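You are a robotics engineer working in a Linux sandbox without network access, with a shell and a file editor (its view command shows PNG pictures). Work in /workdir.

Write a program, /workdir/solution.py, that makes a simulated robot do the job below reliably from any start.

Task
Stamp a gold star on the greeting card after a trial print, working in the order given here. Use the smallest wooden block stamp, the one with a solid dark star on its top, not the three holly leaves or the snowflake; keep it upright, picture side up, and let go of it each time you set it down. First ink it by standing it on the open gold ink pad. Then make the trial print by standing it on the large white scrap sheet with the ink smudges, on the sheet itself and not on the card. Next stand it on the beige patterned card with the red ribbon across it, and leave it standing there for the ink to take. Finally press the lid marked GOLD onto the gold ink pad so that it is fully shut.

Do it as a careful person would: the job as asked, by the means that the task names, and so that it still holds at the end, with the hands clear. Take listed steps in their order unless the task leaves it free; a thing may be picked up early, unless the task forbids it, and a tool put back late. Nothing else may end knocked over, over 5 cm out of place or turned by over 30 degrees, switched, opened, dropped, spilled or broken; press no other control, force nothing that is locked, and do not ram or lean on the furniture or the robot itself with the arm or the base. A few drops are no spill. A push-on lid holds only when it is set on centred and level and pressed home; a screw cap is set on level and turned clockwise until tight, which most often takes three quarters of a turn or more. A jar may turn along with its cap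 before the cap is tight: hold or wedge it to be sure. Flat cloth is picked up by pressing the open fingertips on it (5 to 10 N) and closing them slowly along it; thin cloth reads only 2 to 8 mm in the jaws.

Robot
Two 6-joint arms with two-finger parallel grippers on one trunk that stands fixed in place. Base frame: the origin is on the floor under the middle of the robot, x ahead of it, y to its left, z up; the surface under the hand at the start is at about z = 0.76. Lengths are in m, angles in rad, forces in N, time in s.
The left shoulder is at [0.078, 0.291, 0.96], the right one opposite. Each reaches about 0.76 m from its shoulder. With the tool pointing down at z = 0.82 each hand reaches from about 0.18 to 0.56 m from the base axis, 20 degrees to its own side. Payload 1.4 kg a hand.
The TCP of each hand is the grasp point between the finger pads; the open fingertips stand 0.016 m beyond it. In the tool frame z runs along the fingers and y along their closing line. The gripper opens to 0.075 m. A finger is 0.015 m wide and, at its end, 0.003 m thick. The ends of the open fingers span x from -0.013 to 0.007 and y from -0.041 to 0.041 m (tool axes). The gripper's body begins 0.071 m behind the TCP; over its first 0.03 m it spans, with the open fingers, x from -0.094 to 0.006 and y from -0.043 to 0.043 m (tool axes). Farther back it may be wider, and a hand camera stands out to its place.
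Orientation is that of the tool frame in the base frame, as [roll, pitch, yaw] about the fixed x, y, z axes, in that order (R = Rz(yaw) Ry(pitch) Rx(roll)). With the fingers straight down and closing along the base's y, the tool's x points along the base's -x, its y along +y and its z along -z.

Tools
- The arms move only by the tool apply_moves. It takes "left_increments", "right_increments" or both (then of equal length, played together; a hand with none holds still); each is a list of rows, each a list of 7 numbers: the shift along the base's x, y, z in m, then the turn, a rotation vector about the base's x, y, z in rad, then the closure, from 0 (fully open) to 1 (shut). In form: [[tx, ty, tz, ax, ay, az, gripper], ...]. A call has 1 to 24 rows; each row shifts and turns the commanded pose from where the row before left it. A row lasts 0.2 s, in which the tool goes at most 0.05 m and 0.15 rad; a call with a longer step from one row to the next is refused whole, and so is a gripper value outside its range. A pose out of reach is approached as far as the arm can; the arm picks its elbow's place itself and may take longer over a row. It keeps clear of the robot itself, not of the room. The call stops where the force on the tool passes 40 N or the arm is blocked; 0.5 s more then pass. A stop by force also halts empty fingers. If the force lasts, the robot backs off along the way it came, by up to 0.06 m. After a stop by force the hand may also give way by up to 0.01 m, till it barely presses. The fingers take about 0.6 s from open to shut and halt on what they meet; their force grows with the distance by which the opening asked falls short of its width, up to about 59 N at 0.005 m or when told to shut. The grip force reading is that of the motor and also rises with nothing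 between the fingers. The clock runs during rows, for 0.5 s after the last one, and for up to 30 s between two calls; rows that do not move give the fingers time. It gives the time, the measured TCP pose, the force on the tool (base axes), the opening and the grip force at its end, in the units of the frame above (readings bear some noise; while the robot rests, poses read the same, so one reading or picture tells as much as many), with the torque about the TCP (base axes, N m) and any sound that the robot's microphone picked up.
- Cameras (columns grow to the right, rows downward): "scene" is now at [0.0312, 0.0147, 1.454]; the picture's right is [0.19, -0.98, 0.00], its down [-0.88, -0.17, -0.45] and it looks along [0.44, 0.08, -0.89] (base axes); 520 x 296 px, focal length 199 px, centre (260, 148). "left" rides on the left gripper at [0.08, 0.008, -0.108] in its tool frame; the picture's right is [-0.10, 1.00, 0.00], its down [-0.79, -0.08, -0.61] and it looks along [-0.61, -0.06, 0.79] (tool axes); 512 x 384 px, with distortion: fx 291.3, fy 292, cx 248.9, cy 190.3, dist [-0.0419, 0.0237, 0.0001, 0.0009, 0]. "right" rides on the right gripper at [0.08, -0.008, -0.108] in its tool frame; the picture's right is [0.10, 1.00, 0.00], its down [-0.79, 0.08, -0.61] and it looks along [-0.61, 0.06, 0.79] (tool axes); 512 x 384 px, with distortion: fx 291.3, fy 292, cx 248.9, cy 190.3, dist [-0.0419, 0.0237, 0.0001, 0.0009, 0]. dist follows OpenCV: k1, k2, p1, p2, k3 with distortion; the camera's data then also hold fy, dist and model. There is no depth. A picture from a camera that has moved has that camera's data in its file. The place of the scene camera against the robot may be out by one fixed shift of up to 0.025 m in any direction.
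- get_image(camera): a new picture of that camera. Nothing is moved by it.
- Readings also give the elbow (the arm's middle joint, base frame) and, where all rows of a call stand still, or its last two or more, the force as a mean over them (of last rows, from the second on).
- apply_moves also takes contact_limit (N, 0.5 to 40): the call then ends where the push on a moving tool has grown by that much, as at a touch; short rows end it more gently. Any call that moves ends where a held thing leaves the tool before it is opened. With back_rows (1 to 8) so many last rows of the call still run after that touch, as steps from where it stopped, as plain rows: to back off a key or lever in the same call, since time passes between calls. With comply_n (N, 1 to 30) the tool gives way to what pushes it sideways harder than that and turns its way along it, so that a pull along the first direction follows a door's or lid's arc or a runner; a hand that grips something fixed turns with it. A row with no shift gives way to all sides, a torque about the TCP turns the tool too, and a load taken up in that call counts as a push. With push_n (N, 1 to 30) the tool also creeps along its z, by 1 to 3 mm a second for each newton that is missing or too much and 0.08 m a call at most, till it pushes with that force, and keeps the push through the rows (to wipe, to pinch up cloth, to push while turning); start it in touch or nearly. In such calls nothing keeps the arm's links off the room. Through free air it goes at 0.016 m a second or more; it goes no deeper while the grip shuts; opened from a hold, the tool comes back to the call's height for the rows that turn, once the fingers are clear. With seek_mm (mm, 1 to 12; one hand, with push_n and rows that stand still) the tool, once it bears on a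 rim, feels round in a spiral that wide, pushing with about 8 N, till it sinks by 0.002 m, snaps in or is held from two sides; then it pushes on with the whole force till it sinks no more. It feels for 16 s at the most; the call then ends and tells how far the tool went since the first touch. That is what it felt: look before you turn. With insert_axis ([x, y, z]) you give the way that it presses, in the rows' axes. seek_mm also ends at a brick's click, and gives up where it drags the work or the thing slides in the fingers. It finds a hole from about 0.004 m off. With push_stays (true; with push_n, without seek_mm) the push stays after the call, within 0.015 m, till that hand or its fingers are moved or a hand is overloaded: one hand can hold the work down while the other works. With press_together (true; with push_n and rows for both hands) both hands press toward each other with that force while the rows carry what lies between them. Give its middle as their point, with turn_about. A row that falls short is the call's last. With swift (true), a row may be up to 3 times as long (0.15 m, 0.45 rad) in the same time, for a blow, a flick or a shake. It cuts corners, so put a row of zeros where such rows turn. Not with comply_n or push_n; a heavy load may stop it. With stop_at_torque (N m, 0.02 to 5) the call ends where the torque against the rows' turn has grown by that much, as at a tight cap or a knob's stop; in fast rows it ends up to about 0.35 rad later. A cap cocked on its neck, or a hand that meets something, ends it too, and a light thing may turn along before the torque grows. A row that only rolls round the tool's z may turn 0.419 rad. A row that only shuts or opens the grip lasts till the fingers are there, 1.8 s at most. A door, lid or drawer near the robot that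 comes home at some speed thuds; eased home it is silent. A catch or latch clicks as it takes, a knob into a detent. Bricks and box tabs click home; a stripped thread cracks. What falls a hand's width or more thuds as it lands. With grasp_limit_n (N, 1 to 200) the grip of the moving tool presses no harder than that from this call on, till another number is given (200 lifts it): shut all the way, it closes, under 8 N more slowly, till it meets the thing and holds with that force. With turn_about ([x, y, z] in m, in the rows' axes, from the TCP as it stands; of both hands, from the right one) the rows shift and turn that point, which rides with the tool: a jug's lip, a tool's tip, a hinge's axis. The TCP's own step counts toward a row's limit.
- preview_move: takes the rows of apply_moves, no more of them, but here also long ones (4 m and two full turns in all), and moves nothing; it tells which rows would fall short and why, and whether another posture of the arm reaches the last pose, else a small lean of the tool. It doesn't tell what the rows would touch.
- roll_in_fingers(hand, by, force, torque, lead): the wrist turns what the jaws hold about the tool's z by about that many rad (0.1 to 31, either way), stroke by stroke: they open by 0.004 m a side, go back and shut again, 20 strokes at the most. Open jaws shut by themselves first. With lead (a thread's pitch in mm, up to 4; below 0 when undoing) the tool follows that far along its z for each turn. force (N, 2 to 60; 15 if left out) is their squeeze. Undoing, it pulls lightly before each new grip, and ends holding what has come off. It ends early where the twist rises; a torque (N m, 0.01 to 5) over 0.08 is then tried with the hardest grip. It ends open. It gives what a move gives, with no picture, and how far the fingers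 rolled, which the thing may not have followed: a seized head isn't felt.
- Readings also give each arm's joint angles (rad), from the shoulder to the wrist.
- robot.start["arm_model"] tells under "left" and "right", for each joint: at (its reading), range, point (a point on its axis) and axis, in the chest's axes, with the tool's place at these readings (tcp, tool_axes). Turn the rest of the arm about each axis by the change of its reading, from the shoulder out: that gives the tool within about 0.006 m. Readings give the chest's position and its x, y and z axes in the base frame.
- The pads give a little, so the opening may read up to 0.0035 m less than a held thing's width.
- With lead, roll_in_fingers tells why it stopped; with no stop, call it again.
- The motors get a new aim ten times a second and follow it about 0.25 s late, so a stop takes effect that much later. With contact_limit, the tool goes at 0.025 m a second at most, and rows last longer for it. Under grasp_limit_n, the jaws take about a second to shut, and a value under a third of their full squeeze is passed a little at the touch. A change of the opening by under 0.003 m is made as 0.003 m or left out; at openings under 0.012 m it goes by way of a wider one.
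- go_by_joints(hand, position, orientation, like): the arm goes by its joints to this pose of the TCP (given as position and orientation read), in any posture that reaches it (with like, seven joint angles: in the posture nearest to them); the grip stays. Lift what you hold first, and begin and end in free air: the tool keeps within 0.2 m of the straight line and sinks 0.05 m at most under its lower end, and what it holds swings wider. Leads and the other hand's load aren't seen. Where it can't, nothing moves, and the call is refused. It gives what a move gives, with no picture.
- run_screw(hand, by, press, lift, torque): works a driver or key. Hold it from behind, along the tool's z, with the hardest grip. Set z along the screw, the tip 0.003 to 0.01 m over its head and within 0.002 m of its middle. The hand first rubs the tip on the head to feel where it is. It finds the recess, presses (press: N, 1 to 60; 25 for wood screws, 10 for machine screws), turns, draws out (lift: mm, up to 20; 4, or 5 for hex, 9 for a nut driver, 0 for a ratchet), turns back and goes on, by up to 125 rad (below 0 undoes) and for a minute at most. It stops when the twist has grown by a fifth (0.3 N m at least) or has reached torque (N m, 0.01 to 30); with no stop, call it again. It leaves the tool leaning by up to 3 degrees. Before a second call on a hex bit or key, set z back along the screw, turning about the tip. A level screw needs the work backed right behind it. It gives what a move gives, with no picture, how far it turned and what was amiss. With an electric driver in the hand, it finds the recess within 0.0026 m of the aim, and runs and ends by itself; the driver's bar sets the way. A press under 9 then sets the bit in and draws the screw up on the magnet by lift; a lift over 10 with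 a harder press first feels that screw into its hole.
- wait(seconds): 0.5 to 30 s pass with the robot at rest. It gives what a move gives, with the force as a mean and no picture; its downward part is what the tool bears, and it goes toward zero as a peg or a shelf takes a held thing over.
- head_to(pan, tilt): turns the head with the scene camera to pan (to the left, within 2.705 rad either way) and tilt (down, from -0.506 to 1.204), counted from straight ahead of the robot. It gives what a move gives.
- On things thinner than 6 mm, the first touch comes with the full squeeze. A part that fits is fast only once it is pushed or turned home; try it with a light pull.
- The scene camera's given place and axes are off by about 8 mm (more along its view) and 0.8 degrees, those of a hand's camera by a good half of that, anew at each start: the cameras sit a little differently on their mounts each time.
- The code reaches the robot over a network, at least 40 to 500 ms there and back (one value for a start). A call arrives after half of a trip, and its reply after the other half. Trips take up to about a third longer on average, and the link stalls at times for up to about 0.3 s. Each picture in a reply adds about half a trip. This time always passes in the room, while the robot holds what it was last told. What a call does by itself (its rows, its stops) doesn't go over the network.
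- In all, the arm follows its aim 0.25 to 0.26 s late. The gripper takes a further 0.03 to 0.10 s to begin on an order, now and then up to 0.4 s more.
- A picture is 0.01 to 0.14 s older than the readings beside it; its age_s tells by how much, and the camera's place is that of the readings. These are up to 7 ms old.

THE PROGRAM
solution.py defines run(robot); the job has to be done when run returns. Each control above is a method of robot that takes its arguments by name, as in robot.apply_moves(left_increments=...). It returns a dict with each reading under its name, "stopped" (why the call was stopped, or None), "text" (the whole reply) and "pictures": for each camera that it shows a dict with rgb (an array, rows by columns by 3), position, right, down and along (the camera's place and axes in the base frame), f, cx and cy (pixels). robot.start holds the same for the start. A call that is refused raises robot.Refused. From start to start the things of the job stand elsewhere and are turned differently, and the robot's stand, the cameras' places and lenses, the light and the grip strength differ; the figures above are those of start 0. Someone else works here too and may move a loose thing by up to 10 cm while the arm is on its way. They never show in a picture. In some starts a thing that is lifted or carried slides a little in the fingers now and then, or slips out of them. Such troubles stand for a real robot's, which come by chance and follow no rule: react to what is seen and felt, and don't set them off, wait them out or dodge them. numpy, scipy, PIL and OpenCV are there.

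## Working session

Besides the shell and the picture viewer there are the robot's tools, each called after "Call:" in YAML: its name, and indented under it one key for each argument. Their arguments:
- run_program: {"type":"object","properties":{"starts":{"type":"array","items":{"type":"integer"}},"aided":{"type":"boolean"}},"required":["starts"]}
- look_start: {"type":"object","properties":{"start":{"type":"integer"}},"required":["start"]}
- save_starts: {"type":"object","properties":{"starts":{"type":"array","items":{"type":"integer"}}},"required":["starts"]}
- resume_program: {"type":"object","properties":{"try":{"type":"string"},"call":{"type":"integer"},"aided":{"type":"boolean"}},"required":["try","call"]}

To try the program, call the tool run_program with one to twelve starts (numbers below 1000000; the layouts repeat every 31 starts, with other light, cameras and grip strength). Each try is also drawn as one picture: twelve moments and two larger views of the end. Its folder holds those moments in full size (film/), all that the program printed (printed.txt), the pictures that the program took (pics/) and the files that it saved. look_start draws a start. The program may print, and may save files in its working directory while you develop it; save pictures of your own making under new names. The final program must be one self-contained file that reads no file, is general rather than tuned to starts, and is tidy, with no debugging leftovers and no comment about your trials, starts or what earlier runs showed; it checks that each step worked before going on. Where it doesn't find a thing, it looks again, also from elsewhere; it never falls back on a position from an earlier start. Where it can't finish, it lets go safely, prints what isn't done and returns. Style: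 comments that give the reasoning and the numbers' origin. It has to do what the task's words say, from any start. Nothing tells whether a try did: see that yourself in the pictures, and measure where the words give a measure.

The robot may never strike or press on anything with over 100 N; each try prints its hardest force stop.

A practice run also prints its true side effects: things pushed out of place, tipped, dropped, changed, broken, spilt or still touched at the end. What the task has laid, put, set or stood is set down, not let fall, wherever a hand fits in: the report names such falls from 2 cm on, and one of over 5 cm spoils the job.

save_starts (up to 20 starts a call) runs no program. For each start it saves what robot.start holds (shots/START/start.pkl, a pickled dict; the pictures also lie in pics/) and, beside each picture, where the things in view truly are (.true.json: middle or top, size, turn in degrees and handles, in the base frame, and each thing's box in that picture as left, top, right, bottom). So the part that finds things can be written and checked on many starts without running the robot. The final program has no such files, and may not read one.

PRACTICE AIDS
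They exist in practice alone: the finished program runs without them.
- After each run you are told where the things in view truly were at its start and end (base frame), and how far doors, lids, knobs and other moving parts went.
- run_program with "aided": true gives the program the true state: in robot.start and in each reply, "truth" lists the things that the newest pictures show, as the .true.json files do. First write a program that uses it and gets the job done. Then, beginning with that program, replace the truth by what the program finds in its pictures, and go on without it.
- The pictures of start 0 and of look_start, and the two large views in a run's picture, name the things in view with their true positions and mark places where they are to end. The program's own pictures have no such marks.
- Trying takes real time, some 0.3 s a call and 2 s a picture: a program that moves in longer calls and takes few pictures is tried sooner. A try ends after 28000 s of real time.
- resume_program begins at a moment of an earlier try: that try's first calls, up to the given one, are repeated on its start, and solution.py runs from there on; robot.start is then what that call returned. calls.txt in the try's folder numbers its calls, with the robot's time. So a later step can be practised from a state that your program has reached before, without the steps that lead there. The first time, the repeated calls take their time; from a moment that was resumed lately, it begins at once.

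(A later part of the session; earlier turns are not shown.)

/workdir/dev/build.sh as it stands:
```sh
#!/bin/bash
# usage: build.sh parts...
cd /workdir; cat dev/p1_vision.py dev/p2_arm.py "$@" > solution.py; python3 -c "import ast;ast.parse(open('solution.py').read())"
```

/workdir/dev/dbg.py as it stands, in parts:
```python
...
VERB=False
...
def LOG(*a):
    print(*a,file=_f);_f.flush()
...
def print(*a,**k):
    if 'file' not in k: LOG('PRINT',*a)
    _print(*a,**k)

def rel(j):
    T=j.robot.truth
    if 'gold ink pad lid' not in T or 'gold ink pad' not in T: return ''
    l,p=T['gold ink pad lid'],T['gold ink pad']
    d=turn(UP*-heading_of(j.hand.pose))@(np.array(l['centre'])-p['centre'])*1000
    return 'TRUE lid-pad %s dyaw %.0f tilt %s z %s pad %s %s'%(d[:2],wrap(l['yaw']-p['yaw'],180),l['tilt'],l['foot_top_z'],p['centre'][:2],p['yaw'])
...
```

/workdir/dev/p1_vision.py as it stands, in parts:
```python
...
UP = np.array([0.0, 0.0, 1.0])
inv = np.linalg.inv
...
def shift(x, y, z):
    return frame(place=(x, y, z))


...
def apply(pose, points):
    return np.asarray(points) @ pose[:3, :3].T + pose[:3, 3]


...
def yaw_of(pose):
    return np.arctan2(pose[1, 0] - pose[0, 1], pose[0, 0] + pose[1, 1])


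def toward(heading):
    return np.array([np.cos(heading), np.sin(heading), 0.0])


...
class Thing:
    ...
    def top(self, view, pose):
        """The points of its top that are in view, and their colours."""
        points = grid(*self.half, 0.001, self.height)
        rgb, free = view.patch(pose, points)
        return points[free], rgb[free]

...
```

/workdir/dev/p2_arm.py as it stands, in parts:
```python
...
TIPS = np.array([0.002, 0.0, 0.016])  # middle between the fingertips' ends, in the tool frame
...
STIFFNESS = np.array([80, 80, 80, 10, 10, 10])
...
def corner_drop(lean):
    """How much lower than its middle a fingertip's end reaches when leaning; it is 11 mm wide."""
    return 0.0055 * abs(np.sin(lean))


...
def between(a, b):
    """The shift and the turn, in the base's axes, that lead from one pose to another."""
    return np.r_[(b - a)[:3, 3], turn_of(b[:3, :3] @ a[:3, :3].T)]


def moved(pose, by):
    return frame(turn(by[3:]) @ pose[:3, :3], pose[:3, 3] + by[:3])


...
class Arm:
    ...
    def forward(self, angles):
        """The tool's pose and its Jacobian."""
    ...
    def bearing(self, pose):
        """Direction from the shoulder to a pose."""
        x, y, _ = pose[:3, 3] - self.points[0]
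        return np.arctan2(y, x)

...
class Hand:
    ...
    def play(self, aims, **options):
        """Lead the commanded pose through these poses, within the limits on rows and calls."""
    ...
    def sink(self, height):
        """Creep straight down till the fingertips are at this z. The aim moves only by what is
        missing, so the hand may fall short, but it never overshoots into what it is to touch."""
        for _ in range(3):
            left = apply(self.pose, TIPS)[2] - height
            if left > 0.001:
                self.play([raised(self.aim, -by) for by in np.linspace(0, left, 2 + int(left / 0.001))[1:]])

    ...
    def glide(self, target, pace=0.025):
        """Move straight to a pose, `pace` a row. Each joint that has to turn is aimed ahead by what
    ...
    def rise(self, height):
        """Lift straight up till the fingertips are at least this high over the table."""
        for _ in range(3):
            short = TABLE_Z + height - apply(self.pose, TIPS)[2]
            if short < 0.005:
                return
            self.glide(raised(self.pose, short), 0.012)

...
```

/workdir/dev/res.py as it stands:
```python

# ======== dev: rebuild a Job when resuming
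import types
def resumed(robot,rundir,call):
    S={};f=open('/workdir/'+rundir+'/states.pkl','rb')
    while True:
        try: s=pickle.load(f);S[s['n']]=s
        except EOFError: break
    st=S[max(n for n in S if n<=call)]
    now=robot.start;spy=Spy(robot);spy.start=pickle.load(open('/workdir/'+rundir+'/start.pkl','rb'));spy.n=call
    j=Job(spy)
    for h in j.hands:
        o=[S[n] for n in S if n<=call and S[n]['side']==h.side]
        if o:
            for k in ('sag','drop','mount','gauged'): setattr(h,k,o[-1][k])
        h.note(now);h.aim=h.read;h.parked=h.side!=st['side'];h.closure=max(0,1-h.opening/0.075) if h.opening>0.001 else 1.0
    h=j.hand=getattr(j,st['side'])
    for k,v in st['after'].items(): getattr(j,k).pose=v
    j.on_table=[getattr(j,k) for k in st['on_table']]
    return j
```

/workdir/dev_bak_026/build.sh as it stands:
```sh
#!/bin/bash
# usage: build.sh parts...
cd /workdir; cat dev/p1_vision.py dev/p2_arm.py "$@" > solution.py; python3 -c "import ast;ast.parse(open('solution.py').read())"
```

Call:
resume_program:
  try: "026_start15"
  call: 166
  aided: true

```text
start 15: the program ran to its end; ended at 361 s after 8 calls; force stops 0; side effects: none; picture: runs/027_start15/film.png
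truly, at the start (base frame, m): star stamp middle [0.577, -0.158, 0.772], turned -114.0 degrees; gold ink pad middle [0.557, -0.079, 0.768], turned -3.0 degrees; scrap card sheet middle [0.454, 0.146, 0.76], turned 88.0 degrees; acetate card front middle [0.455, 0.181, 0.761], turned 43.0 degrees; brown ink pad lid middle [0.4, -0.415, 0.773], turned 178.0 degrees; brown ink pad middle [0.4, -0.415, 0.768], turned 178.0 degrees; embossing machine crank middle [0.575, -0.456, 0.906], turned to 0.0 degrees (shut 0.0, open 360.0); red ink pad lid middle [0.385, -0.32, 0.773], turned 92.0 degrees; red ink pad middle [0.385, -0.32, 0.768], turned 92.0 degrees; embossing machine roller middle [0.575, -0.595, 0.824], turned to 0.0 degrees (shut 0.0, open 360.0); embossing machine middle [0.575, -0.595, 0.849], turned 90.0 degrees; navy eraser block middle [0.407, 0.37, 0.77], turned 76.0 degrees; white foam tape roll middle [0.436, 0.381, 0.782], turned 77.0 degrees; gold ink pad lid middle [0.42, -0.07, 0.766], turned 90.0 degrees; clear plastic tray middle [0.48, 0.387, 0.775], turned 76.0 degrees; grey sanding block middle [0.519, 0.37, 0.78], turned 78.0 degrees
truly, at the end (base frame, m): star stamp middle [0.455, 0.18, 0.773], turned -18.0 degrees; gold ink pad middle [0.557, -0.077, 0.768], turned -3.0 degrees; scrap card sheet middle [0.453, 0.145, 0.76], turned 88.0 degrees; acetate card front middle [0.455, 0.181, 0.761], turned 43.0 degrees; gold ink pad lid middle [0.557, -0.077, 0.775], turned -3.0 degrees; square stamp block middle [0.66, -0.065, 0.766], turned 81.0 degrees; snowflake stamp middle [0.665, -0.15, 0.772], turned 102.0 degrees; holly stamp middle [0.64, 0.03, 0.772], turned 90.0 degrees; green ink pad middle [0.745, -0.045, 0.768], turned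 96.0 degrees; green ink pad lid middle [0.76, -0.155, 0.766], turned 86.0 degrees; stamping platform lid middle [0.62, -0.29, 0.78], turned to -0.2 degrees (shut 0.0, open 115.0); greeting cling stamp middle [0.625, -0.29, 0.775], turned 90.0 degrees; stamping platform middle [0.62, -0.29, 0.772], turned 90.0 degrees; stamp scrubbing pad middle [0.75, 0.095, 0.767], turned 90.0 degrees; felt ink blender middle [0.768, -0.25, 0.793], turned 90.0 degrees; gold border sticker middle [0.597, 0.184, 0.761], turned 108.0 degrees
truly, parts that move: embossing machine crank turns from 0 (shut) to 360 (open) degrees: 0 at the start, 0 to 0 on the way, 0 at the end; embossing machine roller turns from 0 (shut) to 360 (open) degrees: 0 at the start, 0 to 0 on the way, 0 at the end; seal press lever turns from 24 (shut) to 0 (open) degrees: 24 at the start, 24 to 24 on the way, 24 at the end; stamping platform lid turns from 0 (shut) to 115 (open) degrees: -0.2 at the start, -0.2 to -0.2 on the way, -0.2 at the end
snap by 2 TRUE lid-pad [0. 0.] dyaw 0 tilt 0 z [0.769, 0.781] pad [0.557, -0.077] -3.0
```

```bash
cd /workdir; cut -c1-160 runs/027_start15/log.txt; sed -i "s/,'ctl'$/,'slant'/" dev/x3.py; dev/build.sh dev/p3_job.py dev/dbg.py dev/res.py dev/x3.py
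```

```text
   #167 t=349.5 {} [558.9 -66.8 812.8] [3.6, 2.7, 0.3] 0.0 []
   #168 t=351.8 {} [559.7 -66.2 808.6] [3.8, 1.8, 0.6] 0.0 []
   #169 t=353.2 {} [559.4 -66.2 806.3] [6.3, 3.3, 0.9] 0.0 []
  sunk to 25.6 of 25.0
#170 touch snap=False TRUE lid-pad [0. 0.] dyaw 0 tilt 0 z [0.769, 0.781] pad [0.557, -0.077] -3.0
   #171 t=355.9 {} [557.4 -67.5 805.1] [-4.3, -1.0, 2.2] 0.0 ['heard: snap']
snap by 2
   #172 t=358.3 {} [560.1 -66.7 808.5] [7.8, 3.6, 0.3] 0.0 []
   #173 t=360.1 {} [564.8 -66.4 860.1] [5.7, 2.6, -1.2] 0.0 []
#174 up TRUE lid-pad [0. 0.] dyaw 0 tilt 0 z [0.769, 0.781] pad [0.557, -0.077] -3.0
PRINT snap by 2 TRUE lid-pad [0. 0.] dyaw 0 tilt 0 z [0.769, 0.781] pad [0.557, -0.077] -3.0
```

Call:
resume_program:
  try: "026_start15"
  call: 166
  aided: true

```text
start 15: the program ran to its end; ended at 377 s after 14 calls; force stops 0; side effects: none; picture: runs/028_start15/film.png
truly, at the start (base frame, m): star stamp middle [0.577, -0.158, 0.772], turned -114.0 degrees; gold ink pad middle [0.557, -0.079, 0.768], turned -3.0 degrees; scrap card sheet middle [0.454, 0.146, 0.76], turned 88.0 degrees; acetate card front middle [0.455, 0.181, 0.761], turned 43.0 degrees; brown ink pad lid middle [0.4, -0.415, 0.773], turned 178.0 degrees; brown ink pad middle [0.4, -0.415, 0.768], turned 178.0 degrees; embossing machine crank middle [0.575, -0.456, 0.906], turned to 0.0 degrees (shut 0.0, open 360.0); red ink pad lid middle [0.385, -0.32, 0.773], turned 92.0 degrees; red ink pad middle [0.385, -0.32, 0.768], turned 92.0 degrees; embossing machine roller middle [0.575, -0.595, 0.824], turned to 0.0 degrees (shut 0.0, open 360.0); embossing machine middle [0.575, -0.595, 0.849], turned 90.0 degrees; navy eraser block middle [0.407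, 0.37, 0.77], turned 76.0 degrees; white foam tape roll middle [0.436, 0.381, 0.782], turned 77.0 degrees; gold ink pad lid middle [0.42, -0.07, 0.766], turned 90.0 degrees; clear plastic tray middle [0.48, 0.387, 0.775], turned 76.0 degrees; grey sanding block middle [0.519, 0.37, 0.78], turned 78.0 degrees
truly, at the end (base frame, m): star stamp middle [0.455, 0.18, 0.773], turned -18.0 degrees; gold ink pad middle [0.557, -0.077, 0.768], turned -3.0 degrees; scrap card sheet middle [0.453, 0.145, 0.76], turned 88.0 degrees; acetate card front middle [0.455, 0.181, 0.761], turned 43.0 degrees; gold ink pad lid middle [0.557, -0.077, 0.773], turned -3.0 degrees; square stamp block middle [0.66, -0.065, 0.766], turned 81.0 degrees; snowflake stamp middle [0.665, -0.15, 0.772], turned 102.0 degrees; holly stamp middle [0.64, 0.03, 0.772], turned 90.0 degrees; green ink pad middle [0.745, -0.045, 0.768], turned 96.0 degrees; stamping platform lid middle [0.62, -0.29, 0.78], turned to -0.2 degrees (shut 0.0, open 115.0); stamping platform middle [0.62, -0.29, 0.772], turned 90.0 degrees; green ink pad lid middle [0.76, -0.155, 0.766], turned 86.0 degrees; navy eraser block middle [0.407, 0.37, 0.77], turned 76.0 degrees; red ink pad lid middle [0.385, -0.32, 0.773], turned 92.0 degrees; gold border sticker middle [0.597, 0.184, 0.761], turned 108.0 degrees; felt ink blender middle [0.768, -0.25, 0.793], turned 90.0 degrees
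truly, parts that move: embossing machine crank turns from 0 (shut) to 360 (open) degrees: 0 at the start, 0 to 0 on the way, 0 at the end; embossing machine roller turns from 0 (shut) to 360 (open) degrees: 0 at the start, 0 to 0 on the way, 0 at the end; stamping platform lid turns from 0 (shut) to 115 (open) degrees: -0.2 at the start, -0.2 to -0.2 on the way, -0.2 at the end
snap by 12 TRUE lid-pad [0. 0.] dyaw 0 tilt 0 z [0.767, 0.779] pad [0.557, -0.077] -3.0
```

```bash
cd /workdir; cut -c1-160 runs/028_start15/log.txt
```

```text
   #167 t=347.6 {} [552.  -72.5 820.9] [8.0, 4.4, -0.3] 0.0 []
   #168 t=350.8 {} [552.5 -73.2 811.2] [7.1, 3.2, -0.5] 0.0 []
   #169 t=352.0 {} [551.9 -73.3 809.1] [5.9, 2.8, -0.7] 0.0 []
  sunk to 28.4 of 29.0
tips-top [-4.4 -6.1  3.4]
   #170 t=357.6 {} [575.7 -59.3 814.2] [-9.5, -4.7, 0.0] 0.0 []
tips-top [19.8  8.1  8.6]
#171 touch snap=False TRUE lid-pad [0. 0.] dyaw 0 tilt 0 z [0.769, 0.781] pad [0.557, -0.077] -3.0
   #172 t=360.5 {} [573.2 -60.2 805.9] [-9.8, -5.1, 1.5] 0.0 []
   #173 t=362.9 {} [573.2 -59.7 805.5] [6.6, 2.9, 4.2] 0.0 []
   #174 t=365.2 {} [572.8 -59.5 804.6] [-8.8, -4.8, 4.0] 0.0 []
   #175 t=367.6 {} [572.8 -59.  803.9] [-2.6, -2.1, 6.1] 0.0 []
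   #176 t=370.1 {} [573.  -58.9 802.9] [-8.9, -3.6, 6.2] 0.0 []
   #177 t=372.5 {} [573.4 -58.2 801.7] [5.8, 2.4, 11.0] 0.0 ['heard: snap']
snap by 12
   #178 t=375.0 {} [573.4 -59.5 807.9] [12.7, 5.3, 0.6] 0.0 []
   #179 t=376.8 {} [577.8 -60.2 865.5] [-8.8, -3.9, -0.6] 0.0 []
#180 up TRUE lid-pad [0. 0.] dyaw 0 tilt 0 z [0.767, 0.779] pad [0.557, -0.077] -3.0
PRINT snap by 12 TRUE lid-pad [0. 0.] dyaw 0 tilt 0 z [0.767, 0.779] pad [0.557, -0.077] -3.0
```

```bash
cd /workdir; cat > dev/x3.py <<'E'

RUN,CALL,OFF,BIAS='runs/026_start15',166,(0.02,0.009),(0,0)
def run(robot):
    global VERB
    j=resumed(robot,RUN,CALL);h=j.hand;lid=j.lid;VERB=True
    def tr(tag):
        j.robot.get_image(camera='right');LOG('#%d'%j.robot.n,tag,rel(j))
    lean=np.arccos(-h.pose[2,2]);top=apply(lid.pose,[*OFF,lid.height+corner_drop(lean)])
    d=lid.pose[:3,:3]@[*BIAS,0]
    for _ in range(2): h.glide(shift(*(top+0.012*UP-apply(h.pose,TIPS)))@h.pose,0.004)
    h.sink(top[2]+0.002)
    LOG('tips-top',(apply(h.pose,TIPS)-top)*1000)
    pose,jac=h.arm.forward(h.angles);a0=h.angles.copy();r0=h.aim
    f=-UP+d
    bend=jac.T@np.r_[f,np.cross(pose[:3,:3]@TIPS,f)]/STIFFNESS
    def at(f): return moved(r0,between(pose,h.arm.forward(a0+bend*f)[0]))
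    f=0
    for f in range(0,22,2):
        if h.heard_snap: break
        h.play([at(f+k/4) for k in range(1,9)])
    LOG('snap by',f,'tips in lid',apply(inv(lid.pose),apply(h.pose,TIPS))*1000)
    h.play([at(x) for x in np.linspace(f,0,8)])
    h.rise(0.07);tr('up');print('snap by',f,rel(j))
E
dev/build.sh dev/p3_job.py dev/dbg.py dev/res.py dev/x3.py
```

```text
(no output)
```

Call:
resume_program:
  try: "026_start15"
  call: 166
  aided: true

```text
start 15: the program ran to its end; ended at 362 s after 8 calls; force stops 0; side effects: none; picture: runs/029_start15/film.png
truly, at the start (base frame, m): star stamp middle [0.577, -0.158, 0.772], turned -114.0 degrees; gold ink pad middle [0.557, -0.079, 0.768], turned -3.0 degrees; scrap card sheet middle [0.454, 0.146, 0.76], turned 88.0 degrees; acetate card front middle [0.455, 0.181, 0.761], turned 43.0 degrees; brown ink pad lid middle [0.4, -0.415, 0.773], turned 178.0 degrees; brown ink pad middle [0.4, -0.415, 0.768], turned 178.0 degrees; embossing machine crank middle [0.575, -0.456, 0.906], turned to 0.0 degrees (shut 0.0, open 360.0); red ink pad lid middle [0.385, -0.32, 0.773], turned 92.0 degrees; red ink pad middle [0.385, -0.32, 0.768], turned 92.0 degrees; embossing machine roller middle [0.575, -0.595, 0.824], turned to 0.0 degrees (shut 0.0, open 360.0); embossing machine middle [0.575, -0.595, 0.849], turned 90.0 degrees; navy eraser block middle [0.407, 0.37, 0.77], turned 76.0 degrees; white foam tape roll middle [0.436, 0.381, 0.782], turned 77.0 degrees; gold ink pad lid middle [0.42, -0.07, 0.766], turned 90.0 degrees; clear plastic tray middle [0.48, 0.387, 0.775], turned 76.0 degrees; grey sanding block middle [0.519, 0.37, 0.78], turned 78.0 degrees
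truly, at the end (base frame, m): star stamp middle [0.455, 0.18, 0.773], turned -18.0 degrees; gold ink pad middle [0.555, -0.078, 0.768], turned -3.0 degrees; scrap card sheet middle [0.453, 0.145, 0.76], turned 88.0 degrees; acetate card front middle [0.455, 0.181, 0.761], turned 43.0 degrees; gold ink pad lid middle [0.555, -0.078, 0.775], turned -3.0 degrees; square stamp block middle [0.66, -0.065, 0.766], turned 81.0 degrees; snowflake stamp middle [0.665, -0.15, 0.772], turned 102.0 degrees; holly stamp middle [0.64, 0.03, 0.772], turned 90.0 degrees; green ink pad middle [0.745, -0.045, 0.768], turned 96.0 degrees; green ink pad lid middle [0.76, -0.155, 0.766], turned 86.0 degrees; stamping platform lid middle [0.62, -0.29, 0.78], turned to -0.2 degrees (shut 0.0, open 115.0); stamping platform middle [0.62, -0.29, 0.772], turned 90.0 degrees; stamp scrubbing pad middle [0.75, 0.095, 0.767], turned 90.0 degrees; gold border sticker middle [0.597, 0.184, 0.761], turned 108.0 degrees; navy eraser block middle [0.407, 0.37, 0.77], turned 76.0 degrees; gem sticker sheet middle [0.615, 0.188, 0.76], turned 108.0 degrees
truly, parts that move: embossing machine crank turns from 0 (shut) to 360 (open) degrees: 0 at the start, 0 to 0 on the way, 0 at the end; embossing machine roller turns from 0 (shut) to 360 (open) degrees: 0 at the start, 0 to 0 on the way, 0 at the end; stamping platform lid turns from 0 (shut) to 115 (open) degrees: -0.2 at the start, -0.2 to -0.2 on the way, -0.2 at the end
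snap by 0 TRUE lid-pad [0. 0.] dyaw 0 tilt 0 z [0.769, 0.781] pad [0.555, -0.078] -3.0
```

```bash
cd /workdir; cut -c1-160 runs/029_start15/log.txt; sed -i "s/^RUN,CALL,OFF,BIAS=.*/RUN,CALL,OFF,BIAS='runs\/026_start15',166,(0,0),(0.18,0.18)/" dev/x3.py; dev/build.sh dev/p3_job.py dev/dbg.py dev/res.py dev/x3.py
```

```text
   #167 t=348.2 {} [585.9 -57.  839.4] [-5.8, -2.3, 2.7] 0.0 ['heard: snap']
   #168 t=350.4 {} [574.6 -63.  812.9] [15.8, 7.1, -1.1] 0.0 []
   #169 t=352.4 {} [576.8 -62.1 817.8] [5.6, 2.5, 1.0] 0.0 []
   #170 t=355.4 {} [579.  -61.1 814.2] [5.9, 2.5, 0.5] 0.0 []
   #171 t=357.5 {} [577.5 -61.9 807.5] [10.5, 4.8, 2.0] 0.0 []
  sunk to 27.0 of 27.2
tips-top [ 1.1 -1.1  1.8]
snap by 0 tips in lid [21.2  8.  15.4]
   #172 t=359.9 {} [577.5 -61.9 807.7] [10.3, 5.6, 0.5] 0.0 []
   #173 t=361.7 {} [579.6 -61.9 865.5] [-10.7, -5.1, -0.9] 0.0 []
#174 up TRUE lid-pad [0. 0.] dyaw 0 tilt 0 z [0.769, 0.781] pad [0.555, -0.078] -3.0
PRINT snap by 0 TRUE lid-pad [0. 0.] dyaw 0 tilt 0 z [0.769, 0.781] pad [0.555, -0.078] -3.0
```

Call:
resume_program:
  try: "026_start15"
  call: 166
  aided: true

```text
start 15: the program ran to its end; ended at 379 s after 16 calls; force stops 0; side effects: none; picture: runs/030_start15/film.png
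truly, at the start (base frame, m): star stamp middle [0.577, -0.158, 0.772], turned -114.0 degrees; gold ink pad middle [0.557, -0.079, 0.768], turned -3.0 degrees; scrap card sheet middle [0.454, 0.146, 0.76], turned 88.0 degrees; acetate card front middle [0.455, 0.181, 0.761], turned 43.0 degrees; brown ink pad lid middle [0.4, -0.415, 0.773], turned 178.0 degrees; brown ink pad middle [0.4, -0.415, 0.768], turned 178.0 degrees; embossing machine crank middle [0.575, -0.456, 0.906], turned to 0.0 degrees (shut 0.0, open 360.0); red ink pad lid middle [0.385, -0.32, 0.773], turned 92.0 degrees; red ink pad middle [0.385, -0.32, 0.768], turned 92.0 degrees; embossing machine roller middle [0.575, -0.595, 0.824], turned to 0.0 degrees (shut 0.0, open 360.0); embossing machine middle [0.575, -0.595, 0.849], turned 90.0 degrees; navy eraser block middle [0.407, 0.37, 0.77], turned 76.0 degrees; white foam tape roll middle [0.436, 0.381, 0.782], turned 77.0 degrees; gold ink pad lid middle [0.42, -0.07, 0.766], turned 90.0 degrees; clear plastic tray middle [0.48, 0.387, 0.775], turned 76.0 degrees; grey sanding block middle [0.519, 0.37, 0.78], turned 78.0 degrees
truly, at the end (base frame, m): star stamp middle [0.455, 0.18, 0.773], turned -18.0 degrees; gold ink pad middle [0.558, -0.077, 0.768], turned -3.0 degrees; scrap card sheet middle [0.453, 0.145, 0.76], turned 88.0 degrees; acetate card front middle [0.455, 0.181, 0.761], turned 43.0 degrees; gold ink pad lid middle [0.558, -0.077, 0.773], turned -3.0 degrees; square stamp block middle [0.66, -0.065, 0.766], turned 81.0 degrees; snowflake stamp middle [0.665, -0.15, 0.772], turned 102.0 degrees; holly stamp middle [0.64, 0.03, 0.772], turned 90.0 degrees; green ink pad middle [0.745, -0.045, 0.768], turned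 96.0 degrees; green ink pad lid middle [0.76, -0.155, 0.766], turned 86.0 degrees; stamping platform lid middle [0.62, -0.29, 0.78], turned to -0.2 degrees (shut 0.0, open 115.0); stamping platform middle [0.62, -0.29, 0.772], turned 90.0 degrees; stamp scrubbing pad middle [0.75, 0.095, 0.767], turned 90.0 degrees; gold border sticker middle [0.597, 0.184, 0.761], turned 108.0 degrees; navy eraser block middle [0.407, 0.37, 0.77], turned 76.0 degrees; gem sticker sheet middle [0.615, 0.188, 0.76], turned 108.0 degrees
truly, parts that move: embossing machine crank turns from 0 (shut) to 360 (open) degrees: 0 at the start, 0 to 0 on the way, 0 at the end; embossing machine roller turns from 0 (shut) to 360 (open) degrees: 0 at the start, 0 to 0 on the way, 0 at the end; stamping platform lid turns from 0 (shut) to 115 (open) degrees: -0.2 at the start, -0.2 to -0.2 on the way, -0.2 at the end
snap by 16 TRUE lid-pad [0. 0.] dyaw 0 tilt 0 z [0.767, 0.779] pad [0.558, -0.077] -3.0
```

```bash
cd /workdir; cut -c1-160 runs/030_start15/log.txt
```

```text
   #167 t=347.2 {} [557.6 -67.3 820.3] [8.2, 4.2, -0.1] 0.0 []
   #168 t=348.4 {} [558.1 -66.9 823.1] [8.6, 3.7, -0.6] 0.0 []
   #169 t=352.4 {} [556.2 -67.4 810.3] [3.4, 1.4, 0.2] 0.0 []
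   #170 t=353.8 {} [558.2 -67.3 810.9] [-2.4, -0.4, 0.7] 0.0 []
   #171 t=355.3 {} [558.4 -67.5 807.9] [3.9, 2.4, 1.1] 0.0 []
  sunk to 27.3 of 27.0
tips-top [ 2.2 -0.2  2.3]
   #172 t=357.7 {} [558.  -66.4 805.7] [0.8, 1.0, 0.7] 0.0 []
   #173 t=360.1 {} [557.6 -66.8 805.2] [5.4, 2.3, 4.0] 0.0 []
   #174 t=362.5 {} [557.5 -67.  804.4] [-8.6, -4.2, 3.7] 0.0 []
   #175 t=364.9 {} [557.7 -66.4 803.4] [-2.4, -1.2, 7.2] 0.0 []
   #176 t=367.3 {} [558.  -65.9 803.3] [7.9, 1.7, 9.1] 0.0 []
   #177 t=369.7 {} [557.7 -65.2 802.5] [3.4, 1.7, 10.6] 0.0 []
   #178 t=372.1 {} [557.7 -64.2 802.1] [3.6, 2.6, 12.5] 0.0 []
   #179 t=374.5 {} [557.  -63.9 800.1] [1.3, 0.6, 14.4] 0.0 ['heard: snap']
snap by 16 tips in lid [0.4 3.6 8.1]
   #180 t=376.9 {} [558.7 -66.3 809.3] [-7.3, -3.0, 0.1] 0.0 []
   #181 t=378.7 {} [560.8 -67.  856.6] [1.7, 0.9, -2.3] 0.0 []
#182 up TRUE lid-pad [0. 0.] dyaw 0 tilt 0 z [0.767, 0.779] pad [0.558, -0.077] -3.0
PRINT snap by 16 TRUE lid-pad [0. 0.] dyaw 0 tilt 0 z [0.767, 0.779] pad [0.558, -0.077] -3.0
```

```bash
cd /workdir; cat > dev/xs.sh <<'E'
#!/bin/bash
cd /workdir; sed -i "s|^RUN,CALL,OFF,BIAS=.*|RUN,CALL,OFF,BIAS='runs/$1',$2,$3,$4|" dev/x3.py; dev/build.sh dev/p3_job.py dev/dbg.py dev/res.py dev/x3.py
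E
chmod +x dev/xs.sh; dev/xs.sh 026_start15 166 "(0,0)" "(-0.18,-0.18)"
```

```text
(no output)
```

Call:
resume_program:
  try: "026_start15"
  call: 166
  aided: true

```text
start 15: the program ran to its end; ended at 362 s after 9 calls; force stops 0; side effects: none; picture: runs/031_start15/film.png
truly, at the start (base frame, m): star stamp middle [0.577, -0.158, 0.772], turned -114.0 degrees; gold ink pad middle [0.557, -0.079, 0.768], turned -3.0 degrees; scrap card sheet middle [0.454, 0.146, 0.76], turned 88.0 degrees; acetate card front middle [0.455, 0.181, 0.761], turned 43.0 degrees; brown ink pad lid middle [0.4, -0.415, 0.773], turned 178.0 degrees; brown ink pad middle [0.4, -0.415, 0.768], turned 178.0 degrees; embossing machine crank middle [0.575, -0.456, 0.906], turned to 0.0 degrees (shut 0.0, open 360.0); red ink pad lid middle [0.385, -0.32, 0.773], turned 92.0 degrees; red ink pad middle [0.385, -0.32, 0.768], turned 92.0 degrees; embossing machine roller middle [0.575, -0.595, 0.824], turned to 0.0 degrees (shut 0.0, open 360.0); embossing machine middle [0.575, -0.595, 0.849], turned 90.0 degrees; navy eraser block middle [0.407, 0.37, 0.77], turned 76.0 degrees; white foam tape roll middle [0.436, 0.381, 0.782], turned 77.0 degrees; gold ink pad lid middle [0.42, -0.07, 0.766], turned 90.0 degrees; clear plastic tray middle [0.48, 0.387, 0.775], turned 76.0 degrees; grey sanding block middle [0.519, 0.37, 0.78], turned 78.0 degrees
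truly, at the end (base frame, m): star stamp middle [0.455, 0.18, 0.773], turned -18.0 degrees; gold ink pad middle [0.557, -0.077, 0.768], turned -3.0 degrees; scrap card sheet middle [0.453, 0.145, 0.76], turned 88.0 degrees; acetate card front middle [0.455, 0.181, 0.761], turned 43.0 degrees; gold ink pad lid middle [0.557, -0.077, 0.775], turned -3.0 degrees; square stamp block middle [0.66, -0.065, 0.766], turned 81.0 degrees; snowflake stamp middle [0.665, -0.15, 0.772], turned 102.0 degrees; holly stamp middle [0.64, 0.03, 0.772], turned 90.0 degrees; green ink pad middle [0.745, -0.045, 0.768], turned 96.0 degrees; green ink pad lid middle [0.76, -0.155, 0.766], turned 86.0 degrees; stamping platform lid middle [0.62, -0.29, 0.78], turned to -0.2 degrees (shut 0.0, open 115.0); stamping platform middle [0.62, -0.29, 0.772], turned 90.0 degrees; stamp scrubbing pad middle [0.75, 0.095, 0.767], turned 90.0 degrees; navy eraser block middle [0.407, 0.37, 0.77], turned 76.0 degrees; gold border sticker middle [0.597, 0.184, 0.761], turned 108.0 degrees; gem sticker sheet middle [0.615, 0.188, 0.76], turned 108.0 degrees
truly, parts that move: embossing machine crank turns from 0 (shut) to 360 (open) degrees: 0 at the start, 0 to 0 on the way, 0 at the end; embossing machine roller turns from 0 (shut) to 360 (open) degrees: 0 at the start, 0 to 0 on the way, 0 at the end; stamping platform lid turns from 0 (shut) to 115 (open) degrees: -0.2 at the start, -0.2 to -0.2 on the way, -0.2 at the end
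snap by 2 TRUE lid-pad [0. 0.] dyaw 0 tilt 0 z [0.769, 0.781] pad [0.557, -0.077] -3.0
```

```bash
cd /workdir; cut -c1-100 runs/031_start15/log.txt | tail -n +3;  dev/xs.sh 026_start15 166 "(0,0)" "(0,0)"
```

```text
   #169 t=352.4 {} [556.2 -67.4 810.3] [3.4, 1.4, 0.2] 0.0 []
   #170 t=353.8 {} [557.3 -67.5 810.8] [-3.4, -0.9, 0.1] 0.0 []
   #171 t=355.3 {} [558.9 -66.7 809.1] [2.2, 0.9, 0.6] 0.0 []
  sunk to 28.5 of 27.0
tips-top [2.7 0.6 3.5]
   #172 t=357.7 {} [554.4 -68.7 805.5] [8.2, 4.5, 1.2] 0.0 ['heard: snap']
snap by 2 tips in lid [-1.8 -1.7 13.5]
   #173 t=360.1 {} [558.  -67.5 809.4] [-10.0, -5.5, -0.6] 0.0 []
   #174 t=361.9 {} [558.3 -68.3 855.5] [-0.6, 0.1, -2.0] 0.0 []
#175 up TRUE lid-pad [0. 0.] dyaw 0 tilt 0 z [0.769, 0.781] pad [0.557, -0.077] -3.0
PRINT snap by 2 TRUE lid-pad [0. 0.] dyaw 0 tilt 0 z [0.769, 0.781] pad [0.557, -0.077] -3.0
```

Call:
resume_program:
  try: "026_start15"
  call: 166
  aided: true

```text
start 15: the program ran to its end; ended at 362 s after 9 calls; force stops 0; side effects: none; picture: runs/032_start15/film.png
truly, at the start (base frame, m): star stamp middle [0.577, -0.158, 0.772], turned -114.0 degrees; gold ink pad middle [0.557, -0.079, 0.768], turned -3.0 degrees; scrap card sheet middle [0.454, 0.146, 0.76], turned 88.0 degrees; acetate card front middle [0.455, 0.181, 0.761], turned 43.0 degrees; brown ink pad lid middle [0.4, -0.415, 0.773], turned 178.0 degrees; brown ink pad middle [0.4, -0.415, 0.768], turned 178.0 degrees; embossing machine crank middle [0.575, -0.456, 0.906], turned to 0.0 degrees (shut 0.0, open 360.0); red ink pad lid middle [0.385, -0.32, 0.773], turned 92.0 degrees; red ink pad middle [0.385, -0.32, 0.768], turned 92.0 degrees; embossing machine roller middle [0.575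, -0.595, 0.824], turned to 0.0 degrees (shut 0.0, open 360.0); embossing machine middle [0.575, -0.595, 0.849], turned 90.0 degrees; navy eraser block middle [0.407, 0.37, 0.77], turned 76.0 degrees; white foam tape roll middle [0.436, 0.381, 0.782], turned 77.0 degrees; gold ink pad lid middle [0.42, -0.07, 0.766], turned 90.0 degrees; clear plastic tray middle [0.48, 0.387, 0.775], turned 76.0 degrees; grey sanding block middle [0.519, 0.37, 0.78], turned 78.0 degrees
truly, at the end (base frame, m): star stamp middle [0.455, 0.18, 0.773], turned -18.0 degrees; gold ink pad middle [0.557, -0.077, 0.768], turned -3.0 degrees; scrap card sheet middle [0.453, 0.145, 0.76], turned 88.0 degrees; acetate card front middle [0.455, 0.181, 0.761], turned 43.0 degrees; gold ink pad lid middle [0.556, -0.077, 0.775], turned -3.0 degrees; square stamp block middle [0.66, -0.065, 0.766], turned 81.0 degrees; snowflake stamp middle [0.665, -0.15, 0.772], turned 102.0 degrees; holly stamp middle [0.64, 0.03, 0.772], turned 90.0 degrees; green ink pad middle [0.745, -0.045, 0.768], turned 96.0 degrees; green ink pad lid middle [0.76, -0.155, 0.766], turned 86.0 degrees; stamping platform lid middle [0.62, -0.29, 0.78], turned to -0.2 degrees (shut 0.0, open 115.0); stamping platform middle [0.62, -0.29, 0.772], turned 90.0 degrees; stamp scrubbing pad middle [0.75, 0.095, 0.767], turned 90.0 degrees; navy eraser block middle [0.407, 0.37, 0.77], turned 76.0 degrees; gold border sticker middle [0.597, 0.184, 0.761], turned 108.0 degrees; gem sticker sheet middle [0.615, 0.188, 0.76], turned 108.0 degrees
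truly, parts that move: embossing machine crank turns from 0 (shut) to 360 (open) degrees: 0 at the start, 0 to 0 on the way, 0 at the end; embossing machine roller turns from 0 (shut) to 360 (open) degrees: 0 at the start, 0 to 0 on the way, 0 at the end; stamping platform lid turns from 0 (shut) to 115 (open) degrees: -0.2 at the start, -0.2 to -0.2 on the way, -0.2 at the end
snap by 2 TRUE lid-pad [-0.9  0.4] dyaw 0 tilt 0 z [0.769, 0.781] pad [0.557, -0.077] -3.0
```

```bash
cd /workdir; cut -c1-100 runs/032_start15/log.txt | tail -n +3
```

```text
   #169 t=352.4 {} [556.2 -67.4 810.3] [3.4, 1.4, 0.2] 0.0 []
   #170 t=353.8 {} [558.2 -67.3 810.9] [-2.4, -0.4, 0.7] 0.0 []
   #171 t=355.3 {} [558.4 -67.5 807.9] [3.9, 2.4, 1.1] 0.0 []
  sunk to 27.3 of 27.0
tips-top [ 2.2 -0.2  2.3]
   #172 t=357.7 {} [555.6 -67.6 805.4] [-3.5, -1.1, 0.0] 0.0 ['heard: snap']
snap by 2 tips in lid [-0.6 -0.4 13.4]
   #173 t=360.1 {} [558.4 -65.8 809.7] [9.5, 3.9, 0.4] 0.0 []
   #174 t=361.9 {} [560.  -66.8 857.9] [-1.6, -0.1, -2.5] 0.0 []
#175 up TRUE lid-pad [-0.9  0.4] dyaw 0 tilt 0 z [0.769, 0.781] pad [0.557, -0.077] -3.0
PRINT snap by 2 TRUE lid-pad [-0.9  0.4] dyaw 0 tilt 0 z [0.769, 0.781] pad [0.557, -0.077] -3.0
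```

```bash
cd /workdir; cat > dev/x3.py <<'E'

RUN,CALL,OFF,BIAS='runs/026_start15',166,(0.02,0.009),(0,0)
def run(robot):
    global VERB
    j=resumed(robot,RUN,CALL);h=j.hand;lid=j.lid;VERB=True
    def tr(tag):
        j.robot.get_image(camera='right');LOG('#%d'%j.robot.n,tag,rel(j))
    d=toward(yaw_of(lid.pose)+np.pi/2);d*=-np.sign(d@toward(h.arm.bearing(lid.pose)))
    lean=np.arccos(-h.pose[2,2]);top=apply(lid.pose,[0,0,lid.height+corner_drop(lean)])-0.008*d
    for _ in range(2): h.glide(shift(*(top+0.016*UP-apply(h.pose,TIPS)))@h.pose,0.004)
    h.sink(top[2]+0.003)
    LOG('tips in lid',apply(inv(lid.pose),apply(h.pose,TIPS))*1000,'d',d@lid.pose[:3,:3])
    pose,jac=h.arm.forward(h.angles);a0=h.angles.copy();r0=h.aim
    f=-UP
    bend=jac.T@np.r_[f,np.cross(pose[:3,:3]@TIPS,f)]/STIFFNESS
    def at(f): return shift(*d*(0.007*min(f,3)+0.0005*f))@moved(r0,between(pose,h.arm.forward(a0+bend*f)[0]))
    f=0
    for f in range(0,22,2):
        if h.heard_snap: break
        h.play([at(f+k/4) for k in range(1,9)])
        LOG('  tips in lid',apply(inv(lid.pose),apply(h.pose,TIPS))*1000)
    h.play([at(x) for x in np.linspace(f,0,8)])
    h.rise(0.07);tr('up');print('snap by',f,rel(j))
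E
dev/xs.sh 026_start15 166 0 0
```

```text
(no output)
```

Call:
resume_program:
  try: "026_start15"
  call: 166
  aided: true

```text
start 15: the program ran to its end; ended at 379 s after 15 calls; force stops 0; side effects: none; picture: runs/033_start15/film.png
truly, at the start (base frame, m): star stamp middle [0.577, -0.158, 0.772], turned -114.0 degrees; gold ink pad middle [0.557, -0.079, 0.768], turned -3.0 degrees; scrap card sheet middle [0.454, 0.146, 0.76], turned 88.0 degrees; acetate card front middle [0.455, 0.181, 0.761], turned 43.0 degrees; brown ink pad lid middle [0.4, -0.415, 0.773], turned 178.0 degrees; brown ink pad middle [0.4, -0.415, 0.768], turned 178.0 degrees; embossing machine crank middle [0.575, -0.456, 0.906], turned to 0.0 degrees (shut 0.0, open 360.0); red ink pad lid middle [0.385, -0.32, 0.773], turned 92.0 degrees; red ink pad middle [0.385, -0.32, 0.768], turned 92.0 degrees; embossing machine roller middle [0.575, -0.595, 0.824], turned to 0.0 degrees (shut 0.0, open 360.0); embossing machine middle [0.575, -0.595, 0.849], turned 90.0 degrees; navy eraser block middle [0.407, 0.37, 0.77], turned 76.0 degrees; white foam tape roll middle [0.436, 0.381, 0.782], turned 77.0 degrees; gold ink pad lid middle [0.42, -0.07, 0.766], turned 90.0 degrees; clear plastic tray middle [0.48, 0.387, 0.775], turned 76.0 degrees; grey sanding block middle [0.519, 0.37, 0.78], turned 78.0 degrees
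truly, at the end (base frame, m): star stamp middle [0.455, 0.18, 0.773], turned -18.0 degrees; gold ink pad middle [0.55, -0.093, 0.768], turned -3.0 degrees; scrap card sheet middle [0.453, 0.145, 0.76], turned 88.0 degrees; acetate card front middle [0.455, 0.181, 0.761], turned 43.0 degrees; gold ink pad lid middle [0.55, -0.093, 0.773], turned -3.0 degrees; square stamp block middle [0.66, -0.065, 0.766], turned 81.0 degrees; holly stamp middle [0.64, 0.03, 0.772], turned 90.0 degrees; snowflake stamp middle [0.665, -0.15, 0.772], turned 102.0 degrees; green ink pad middle [0.745, -0.045, 0.768], turned 96.0 degrees; green ink pad lid middle [0.76, -0.155, 0.766], turned 86.0 degrees; stamping platform lid middle [0.62, -0.29, 0.78], turned to -0.2 degrees (shut 0.0, open 115.0); stamping platform middle [0.62, -0.29, 0.772], turned 90.0 degrees; stamp scrubbing pad middle [0.75, 0.095, 0.767], turned 90.0 degrees; gold border sticker middle [0.597, 0.184, 0.761], turned 108.0 degrees; navy eraser block middle [0.407, 0.37, 0.77], turned 76.0 degrees; gem sticker sheet middle [0.615, 0.188, 0.76], turned 108.0 degrees
truly, parts that move: embossing machine crank turns from 0 (shut) to 360 (open) degrees: 0 at the start, 0 to 0 on the way, 0 at the end; embossing machine roller turns from 0 (shut) to 360 (open) degrees: 0 at the start, 0 to 0 on the way, 0 at the end; stamping platform lid turns from 0 (shut) to 115 (open) degrees: -0.2 at the start, -0.2 to -0.2 on the way, -0.2 at the end
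snap by 14 TRUE lid-pad [0. 0.] dyaw 0 tilt 0 z [0.767, 0.779] pad [0.55, -0.093] -3.0
```

```bash
cd /workdir; grep -v "^   #" runs/033_start15/log.txt | cut -c1-100;  dev/xs.sh 026_start22 155 0 0
```

```text
  sunk to 27.1 of 28.0
tips in lid [ 2.1  6.8 15.6] d [ 0. -1.  0.]
  tips in lid [ 2.4  1.8 14.3]
  tips in lid [-0.5 -9.1 13.3]
  tips in lid [ -2.4 -11.   11.9]
  tips in lid [ -2.3 -11.3  11. ]
  tips in lid [ -2.9 -11.8  10.3]
  tips in lid [ -3.9 -12.7   9.4]
  tips in lid [ -4.5 -12.6   7.6]
#181 up TRUE lid-pad [0. 0.] dyaw 0 tilt 0 z [0.767, 0.779] pad [0.55, -0.093] -3.0
PRINT snap by 14 TRUE lid-pad [0. 0.] dyaw 0 tilt 0 z [0.767, 0.779] pad [0.55, -0.093] -3.0
```

Call:
resume_program:
  try: "026_start22"
  call: 155
  aided: true

```text
start 22: the program ran to its end; ended at 350 s after 15 calls; force stops 0; side effects: none; picture: runs/034_start22/film.png
truly, at the start (base frame, m): star stamp middle [0.495, -0.173, 0.772], turned 3.0 degrees; gold ink pad middle [0.554, -0.061, 0.768], turned -140.0 degrees; scrap card sheet middle [0.454, 0.146, 0.76], turned 88.0 degrees; acetate card front middle [0.455, 0.181, 0.761], turned 43.0 degrees; brown ink pad lid middle [0.4, -0.415, 0.773], turned 178.0 degrees; brown ink pad middle [0.4, -0.415, 0.768], turned 178.0 degrees; navy eraser block middle [0.407, 0.37, 0.77], turned 76.0 degrees; white foam tape roll middle [0.436, 0.381, 0.782], turned 77.0 degrees; red ink pad lid middle [0.385, -0.32, 0.773], turned 92.0 degrees; red ink pad middle [0.385, -0.32, 0.768], turned 92.0 degrees; gold ink pad lid middle [0.42, -0.07, 0.766], turned 90.0 degrees; gold border sticker middle [0.597, 0.184, 0.761], turned 108.0 degrees; grey sanding block middle [0.519, 0.37, 0.78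], turned 78.0 degrees; clear plastic tray middle [0.48, 0.387, 0.775], turned 76.0 degrees; black foam stamping mat middle [0.495, 0.385, 0.77], turned 77.0 degrees; gem sticker sheet middle [0.615, 0.188, 0.76], turned 108.0 degrees
truly, at the end (base frame, m): star stamp middle [0.455, 0.181, 0.773], turned 72.0 degrees; gold ink pad middle [0.552, -0.06, 0.768], turned -140.0 degrees; scrap card sheet middle [0.455, 0.147, 0.76], turned 88.0 degrees; acetate card front middle [0.455, 0.182, 0.761], turned 43.0 degrees; gold ink pad lid middle [0.552, -0.06, 0.773], turned 40.0 degrees; square stamp block middle [0.66, -0.065, 0.766], turned 81.0 degrees; holly stamp middle [0.64, 0.03, 0.772], turned 90.0 degrees; snowflake stamp middle [0.665, -0.15, 0.772], turned 102.0 degrees; green ink pad middle [0.745, -0.045, 0.768], turned 96.0 degrees; green ink pad lid middle [0.76, -0.155, 0.766], turned 86.0 degrees; stamping platform lid middle [0.62, -0.29, 0.78], turned to -0.2 degrees (shut 0.0, open 115.0); greeting cling stamp middle [0.625, -0.29, 0.775], turned 90.0 degrees; stamping platform middle [0.62, -0.29, 0.772], turned 90.0 degrees; stamp scrubbing pad middle [0.75, 0.095, 0.767], turned 90.0 degrees; gold border sticker middle [0.597, 0.184, 0.761], turned 108.0 degrees; navy eraser block middle [0.407, 0.37, 0.77], turned 76.0 degrees
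truly, parts that move: embossing machine crank turns from 0 (shut) to 360 (open) degrees: 0 at the start, 0 to 0 on the way, 0 at the end; stamping platform lid turns from 0 (shut) to 115 (open) degrees: -0.2 at the start, -0.2 to -0.2 on the way, -0.2 at the end
snap by 12 TRUE lid-pad [0. 0.] dyaw 0 tilt 0 z [0.767, 0.779] pad [0.552, -0.06] -140.0
```

```bash
cd /workdir; grep -v "^   #" runs/034_start22/log.txt | cut -c1-100;  dev/xs.sh 026_start8 175 0 0
```

```text
  sunk to 25.8 of 26.4
tips in lid [ 0.7 -7.7 16.3] d [ 0.  1. -0.]
  tips in lid [ 1.2 -3.2 14.4]
  tips in lid [ 1.   2.6 14. ]
  tips in lid [ 0.4  3.8 13.3]
  tips in lid [ 0.3  4.3 13. ]
  tips in lid [ 0.3  4.5 12.2]
  tips in lid [-0.2  4.8 10.7]
#170 up TRUE lid-pad [0. 0.] dyaw 0 tilt 0 z [0.767, 0.779] pad [0.552, -0.06] -140.0
PRINT snap by 12 TRUE lid-pad [0. 0.] dyaw 0 tilt 0 z [0.767, 0.779] pad [0.552, -0.06] -140.0
```

Call:
resume_program:
  try: "026_start8"
  call: 175
  aided: true

```text
start 8: the program crashed; ended at 338 s after 12 calls; force stops 0; side effects: none; picture: runs/035_start8/film.png
truly, at the start (base frame, m): star stamp middle [0.603, -0.165, 0.772], turned -88.0 degrees; gold ink pad middle [0.52, -0.062, 0.768], turned 93.0 degrees; scrap card sheet middle [0.454, 0.146, 0.76], turned 88.0 degrees; acetate card front middle [0.455, 0.181, 0.761], turned 43.0 degrees; gold ink pad lid middle [0.42, -0.07, 0.766], turned 90.0 degrees; red ink pad lid middle [0.385, -0.32, 0.773], turned 92.0 degrees; red ink pad middle [0.385, -0.32, 0.768], turned 92.0 degrees; navy eraser block middle [0.407, 0.37, 0.77], turned 76.0 degrees; white foam tape roll middle [0.436, 0.381, 0.782], turned 77.0 degrees; clear plastic tray middle [0.48, 0.387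, 0.775], turned 76.0 degrees; brown ink pad lid middle [0.4, -0.415, 0.773], turned 178.0 degrees; grey sanding block middle [0.519, 0.37, 0.78], turned 78.0 degrees; gold border sticker middle [0.597, 0.184, 0.761], turned 108.0 degrees; black foam stamping mat middle [0.495, 0.385, 0.77], turned 77.0 degrees; brown ink pad middle [0.4, -0.415, 0.768], turned 178.0 degrees; gem sticker sheet middle [0.615, 0.188, 0.76], turned 108.0 degrees
truly, at the end (base frame, m): star stamp middle [0.453, 0.181, 0.773], turned -20.0 degrees; gold ink pad middle [0.509, -0.061, 0.768], turned 93.0 degrees; scrap card sheet middle [0.453, 0.145, 0.76], turned 88.0 degrees; acetate card front middle [0.454, 0.181, 0.761], turned 43.0 degrees; gold ink pad lid middle [0.509, -0.061, 0.773], turned 93.0 degrees; square stamp block middle [0.66, -0.065, 0.766], turned 81.0 degrees; holly stamp middle [0.64, 0.03, 0.772], turned 90.0 degrees; snowflake stamp middle [0.665, -0.15, 0.772], turned 102.0 degrees; green ink pad middle [0.745, -0.045, 0.768], turned 96.0 degrees; stamping platform lid middle [0.62, -0.29, 0.78], turned to -0.2 degrees (shut 0.0, open 115.0); stamping platform middle [0.62, -0.29, 0.772], turned 90.0 degrees; greeting cling stamp middle [0.625, -0.29, 0.775], turned 90.0 degrees; green ink pad lid middle [0.76, -0.155, 0.766], turned 86.0 degrees; gold border sticker middle [0.597, 0.184, 0.761], turned 108.0 degrees; navy eraser block middle [0.407, 0.37, 0.77], turned 76.0 degrees; gem sticker sheet middle [0.615, 0.188, 0.76], turned 108.0 degrees
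truly, parts that move: embossing machine crank turns from 0 (shut) to 360 (open) degrees: 0 at the start, 0 to 0 on the way, 0 at the end; seal press lever turns from 24 (shut) to 0 (open) degrees: 24 at the start, 24 to 24 on the way, 24 at the end; stamping platform lid turns from 0 (shut) to 115 (open) degrees: -0.2 at the start, -0.2 to -0.2 on the way, -0.2 at the end
Traceback (most recent call last):
  File "solution.py", line 1491, in run
    h.rise(0.07);tr('up');print('snap by',f,rel(j))
    ~~~~~~^^^^^^
  File "solution.py", line 835, in rise
    self.glide(raised(self.pose, short), 0.012)
    ~~~~~~~~~~^^^^^^^^^^^^^^^^^^^^^^^^^^^^^^^^^
  File "solution.py", line 824, in glide
    self.play(aims)
    ~~~~~~~~~^^^^^^
  File "solution.py", line 751, in play
    raise OutOfReach(f"the {self.side} arm fell short: {reply['stopped'] or 'out of reach'}")
<run_path>.OutOfReach: the right arm fell short: out of reach
```

```bash
cd /workdir; grep -v "^   #" runs/035_start8/log.txt | cut -c1-100
```

```text
  sunk to 22.9 of 23.7
tips in lid [-0.2 -7.5 15.4] d [-0.  1. -0.]
  tips in lid [ 1.4 -3.1 13.6]
  tips in lid [ 0.1  5.4 12.7]
  tips in lid [ 0.1  5.7 12.1]
  tips in lid [ 0.2  6.1 11.7]
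  tips in lid [ 0.2  6.5 11.2]
  tips in lid [0.  6.7 9.6]
```

```bash
cd /workdir; tail -n 6 runs/035_start8/log.txt | cut -c1-420
```

```text
   #184 t=331.5 {} [507.9 -64.1 794.9] [1.0, -0.9, 10.0] 0.0 []
  tips in lid [ 0.2  6.5 11.2]
   #185 t=333.7 {} [507.7 -64.3 793.3] [0.2, -0.1, 12.5] 0.0 ['heard: snap']
  tips in lid [0.  6.7 9.6]
   #186 t=335.9 {} [520.9 -62.5 797.1] [-11.5, -4.8, 0.2] 0.0 []
   #187 t=337.6 {} [518.2 -63.  829.2] [-3.0, -1.4, -0.7] 0.0 ["right hand out of reach, approached as far as the arm can: row 5 (row 5: the arm can't take that pose from this posture; short by 0.009 m and 0.0 rad)"]
```

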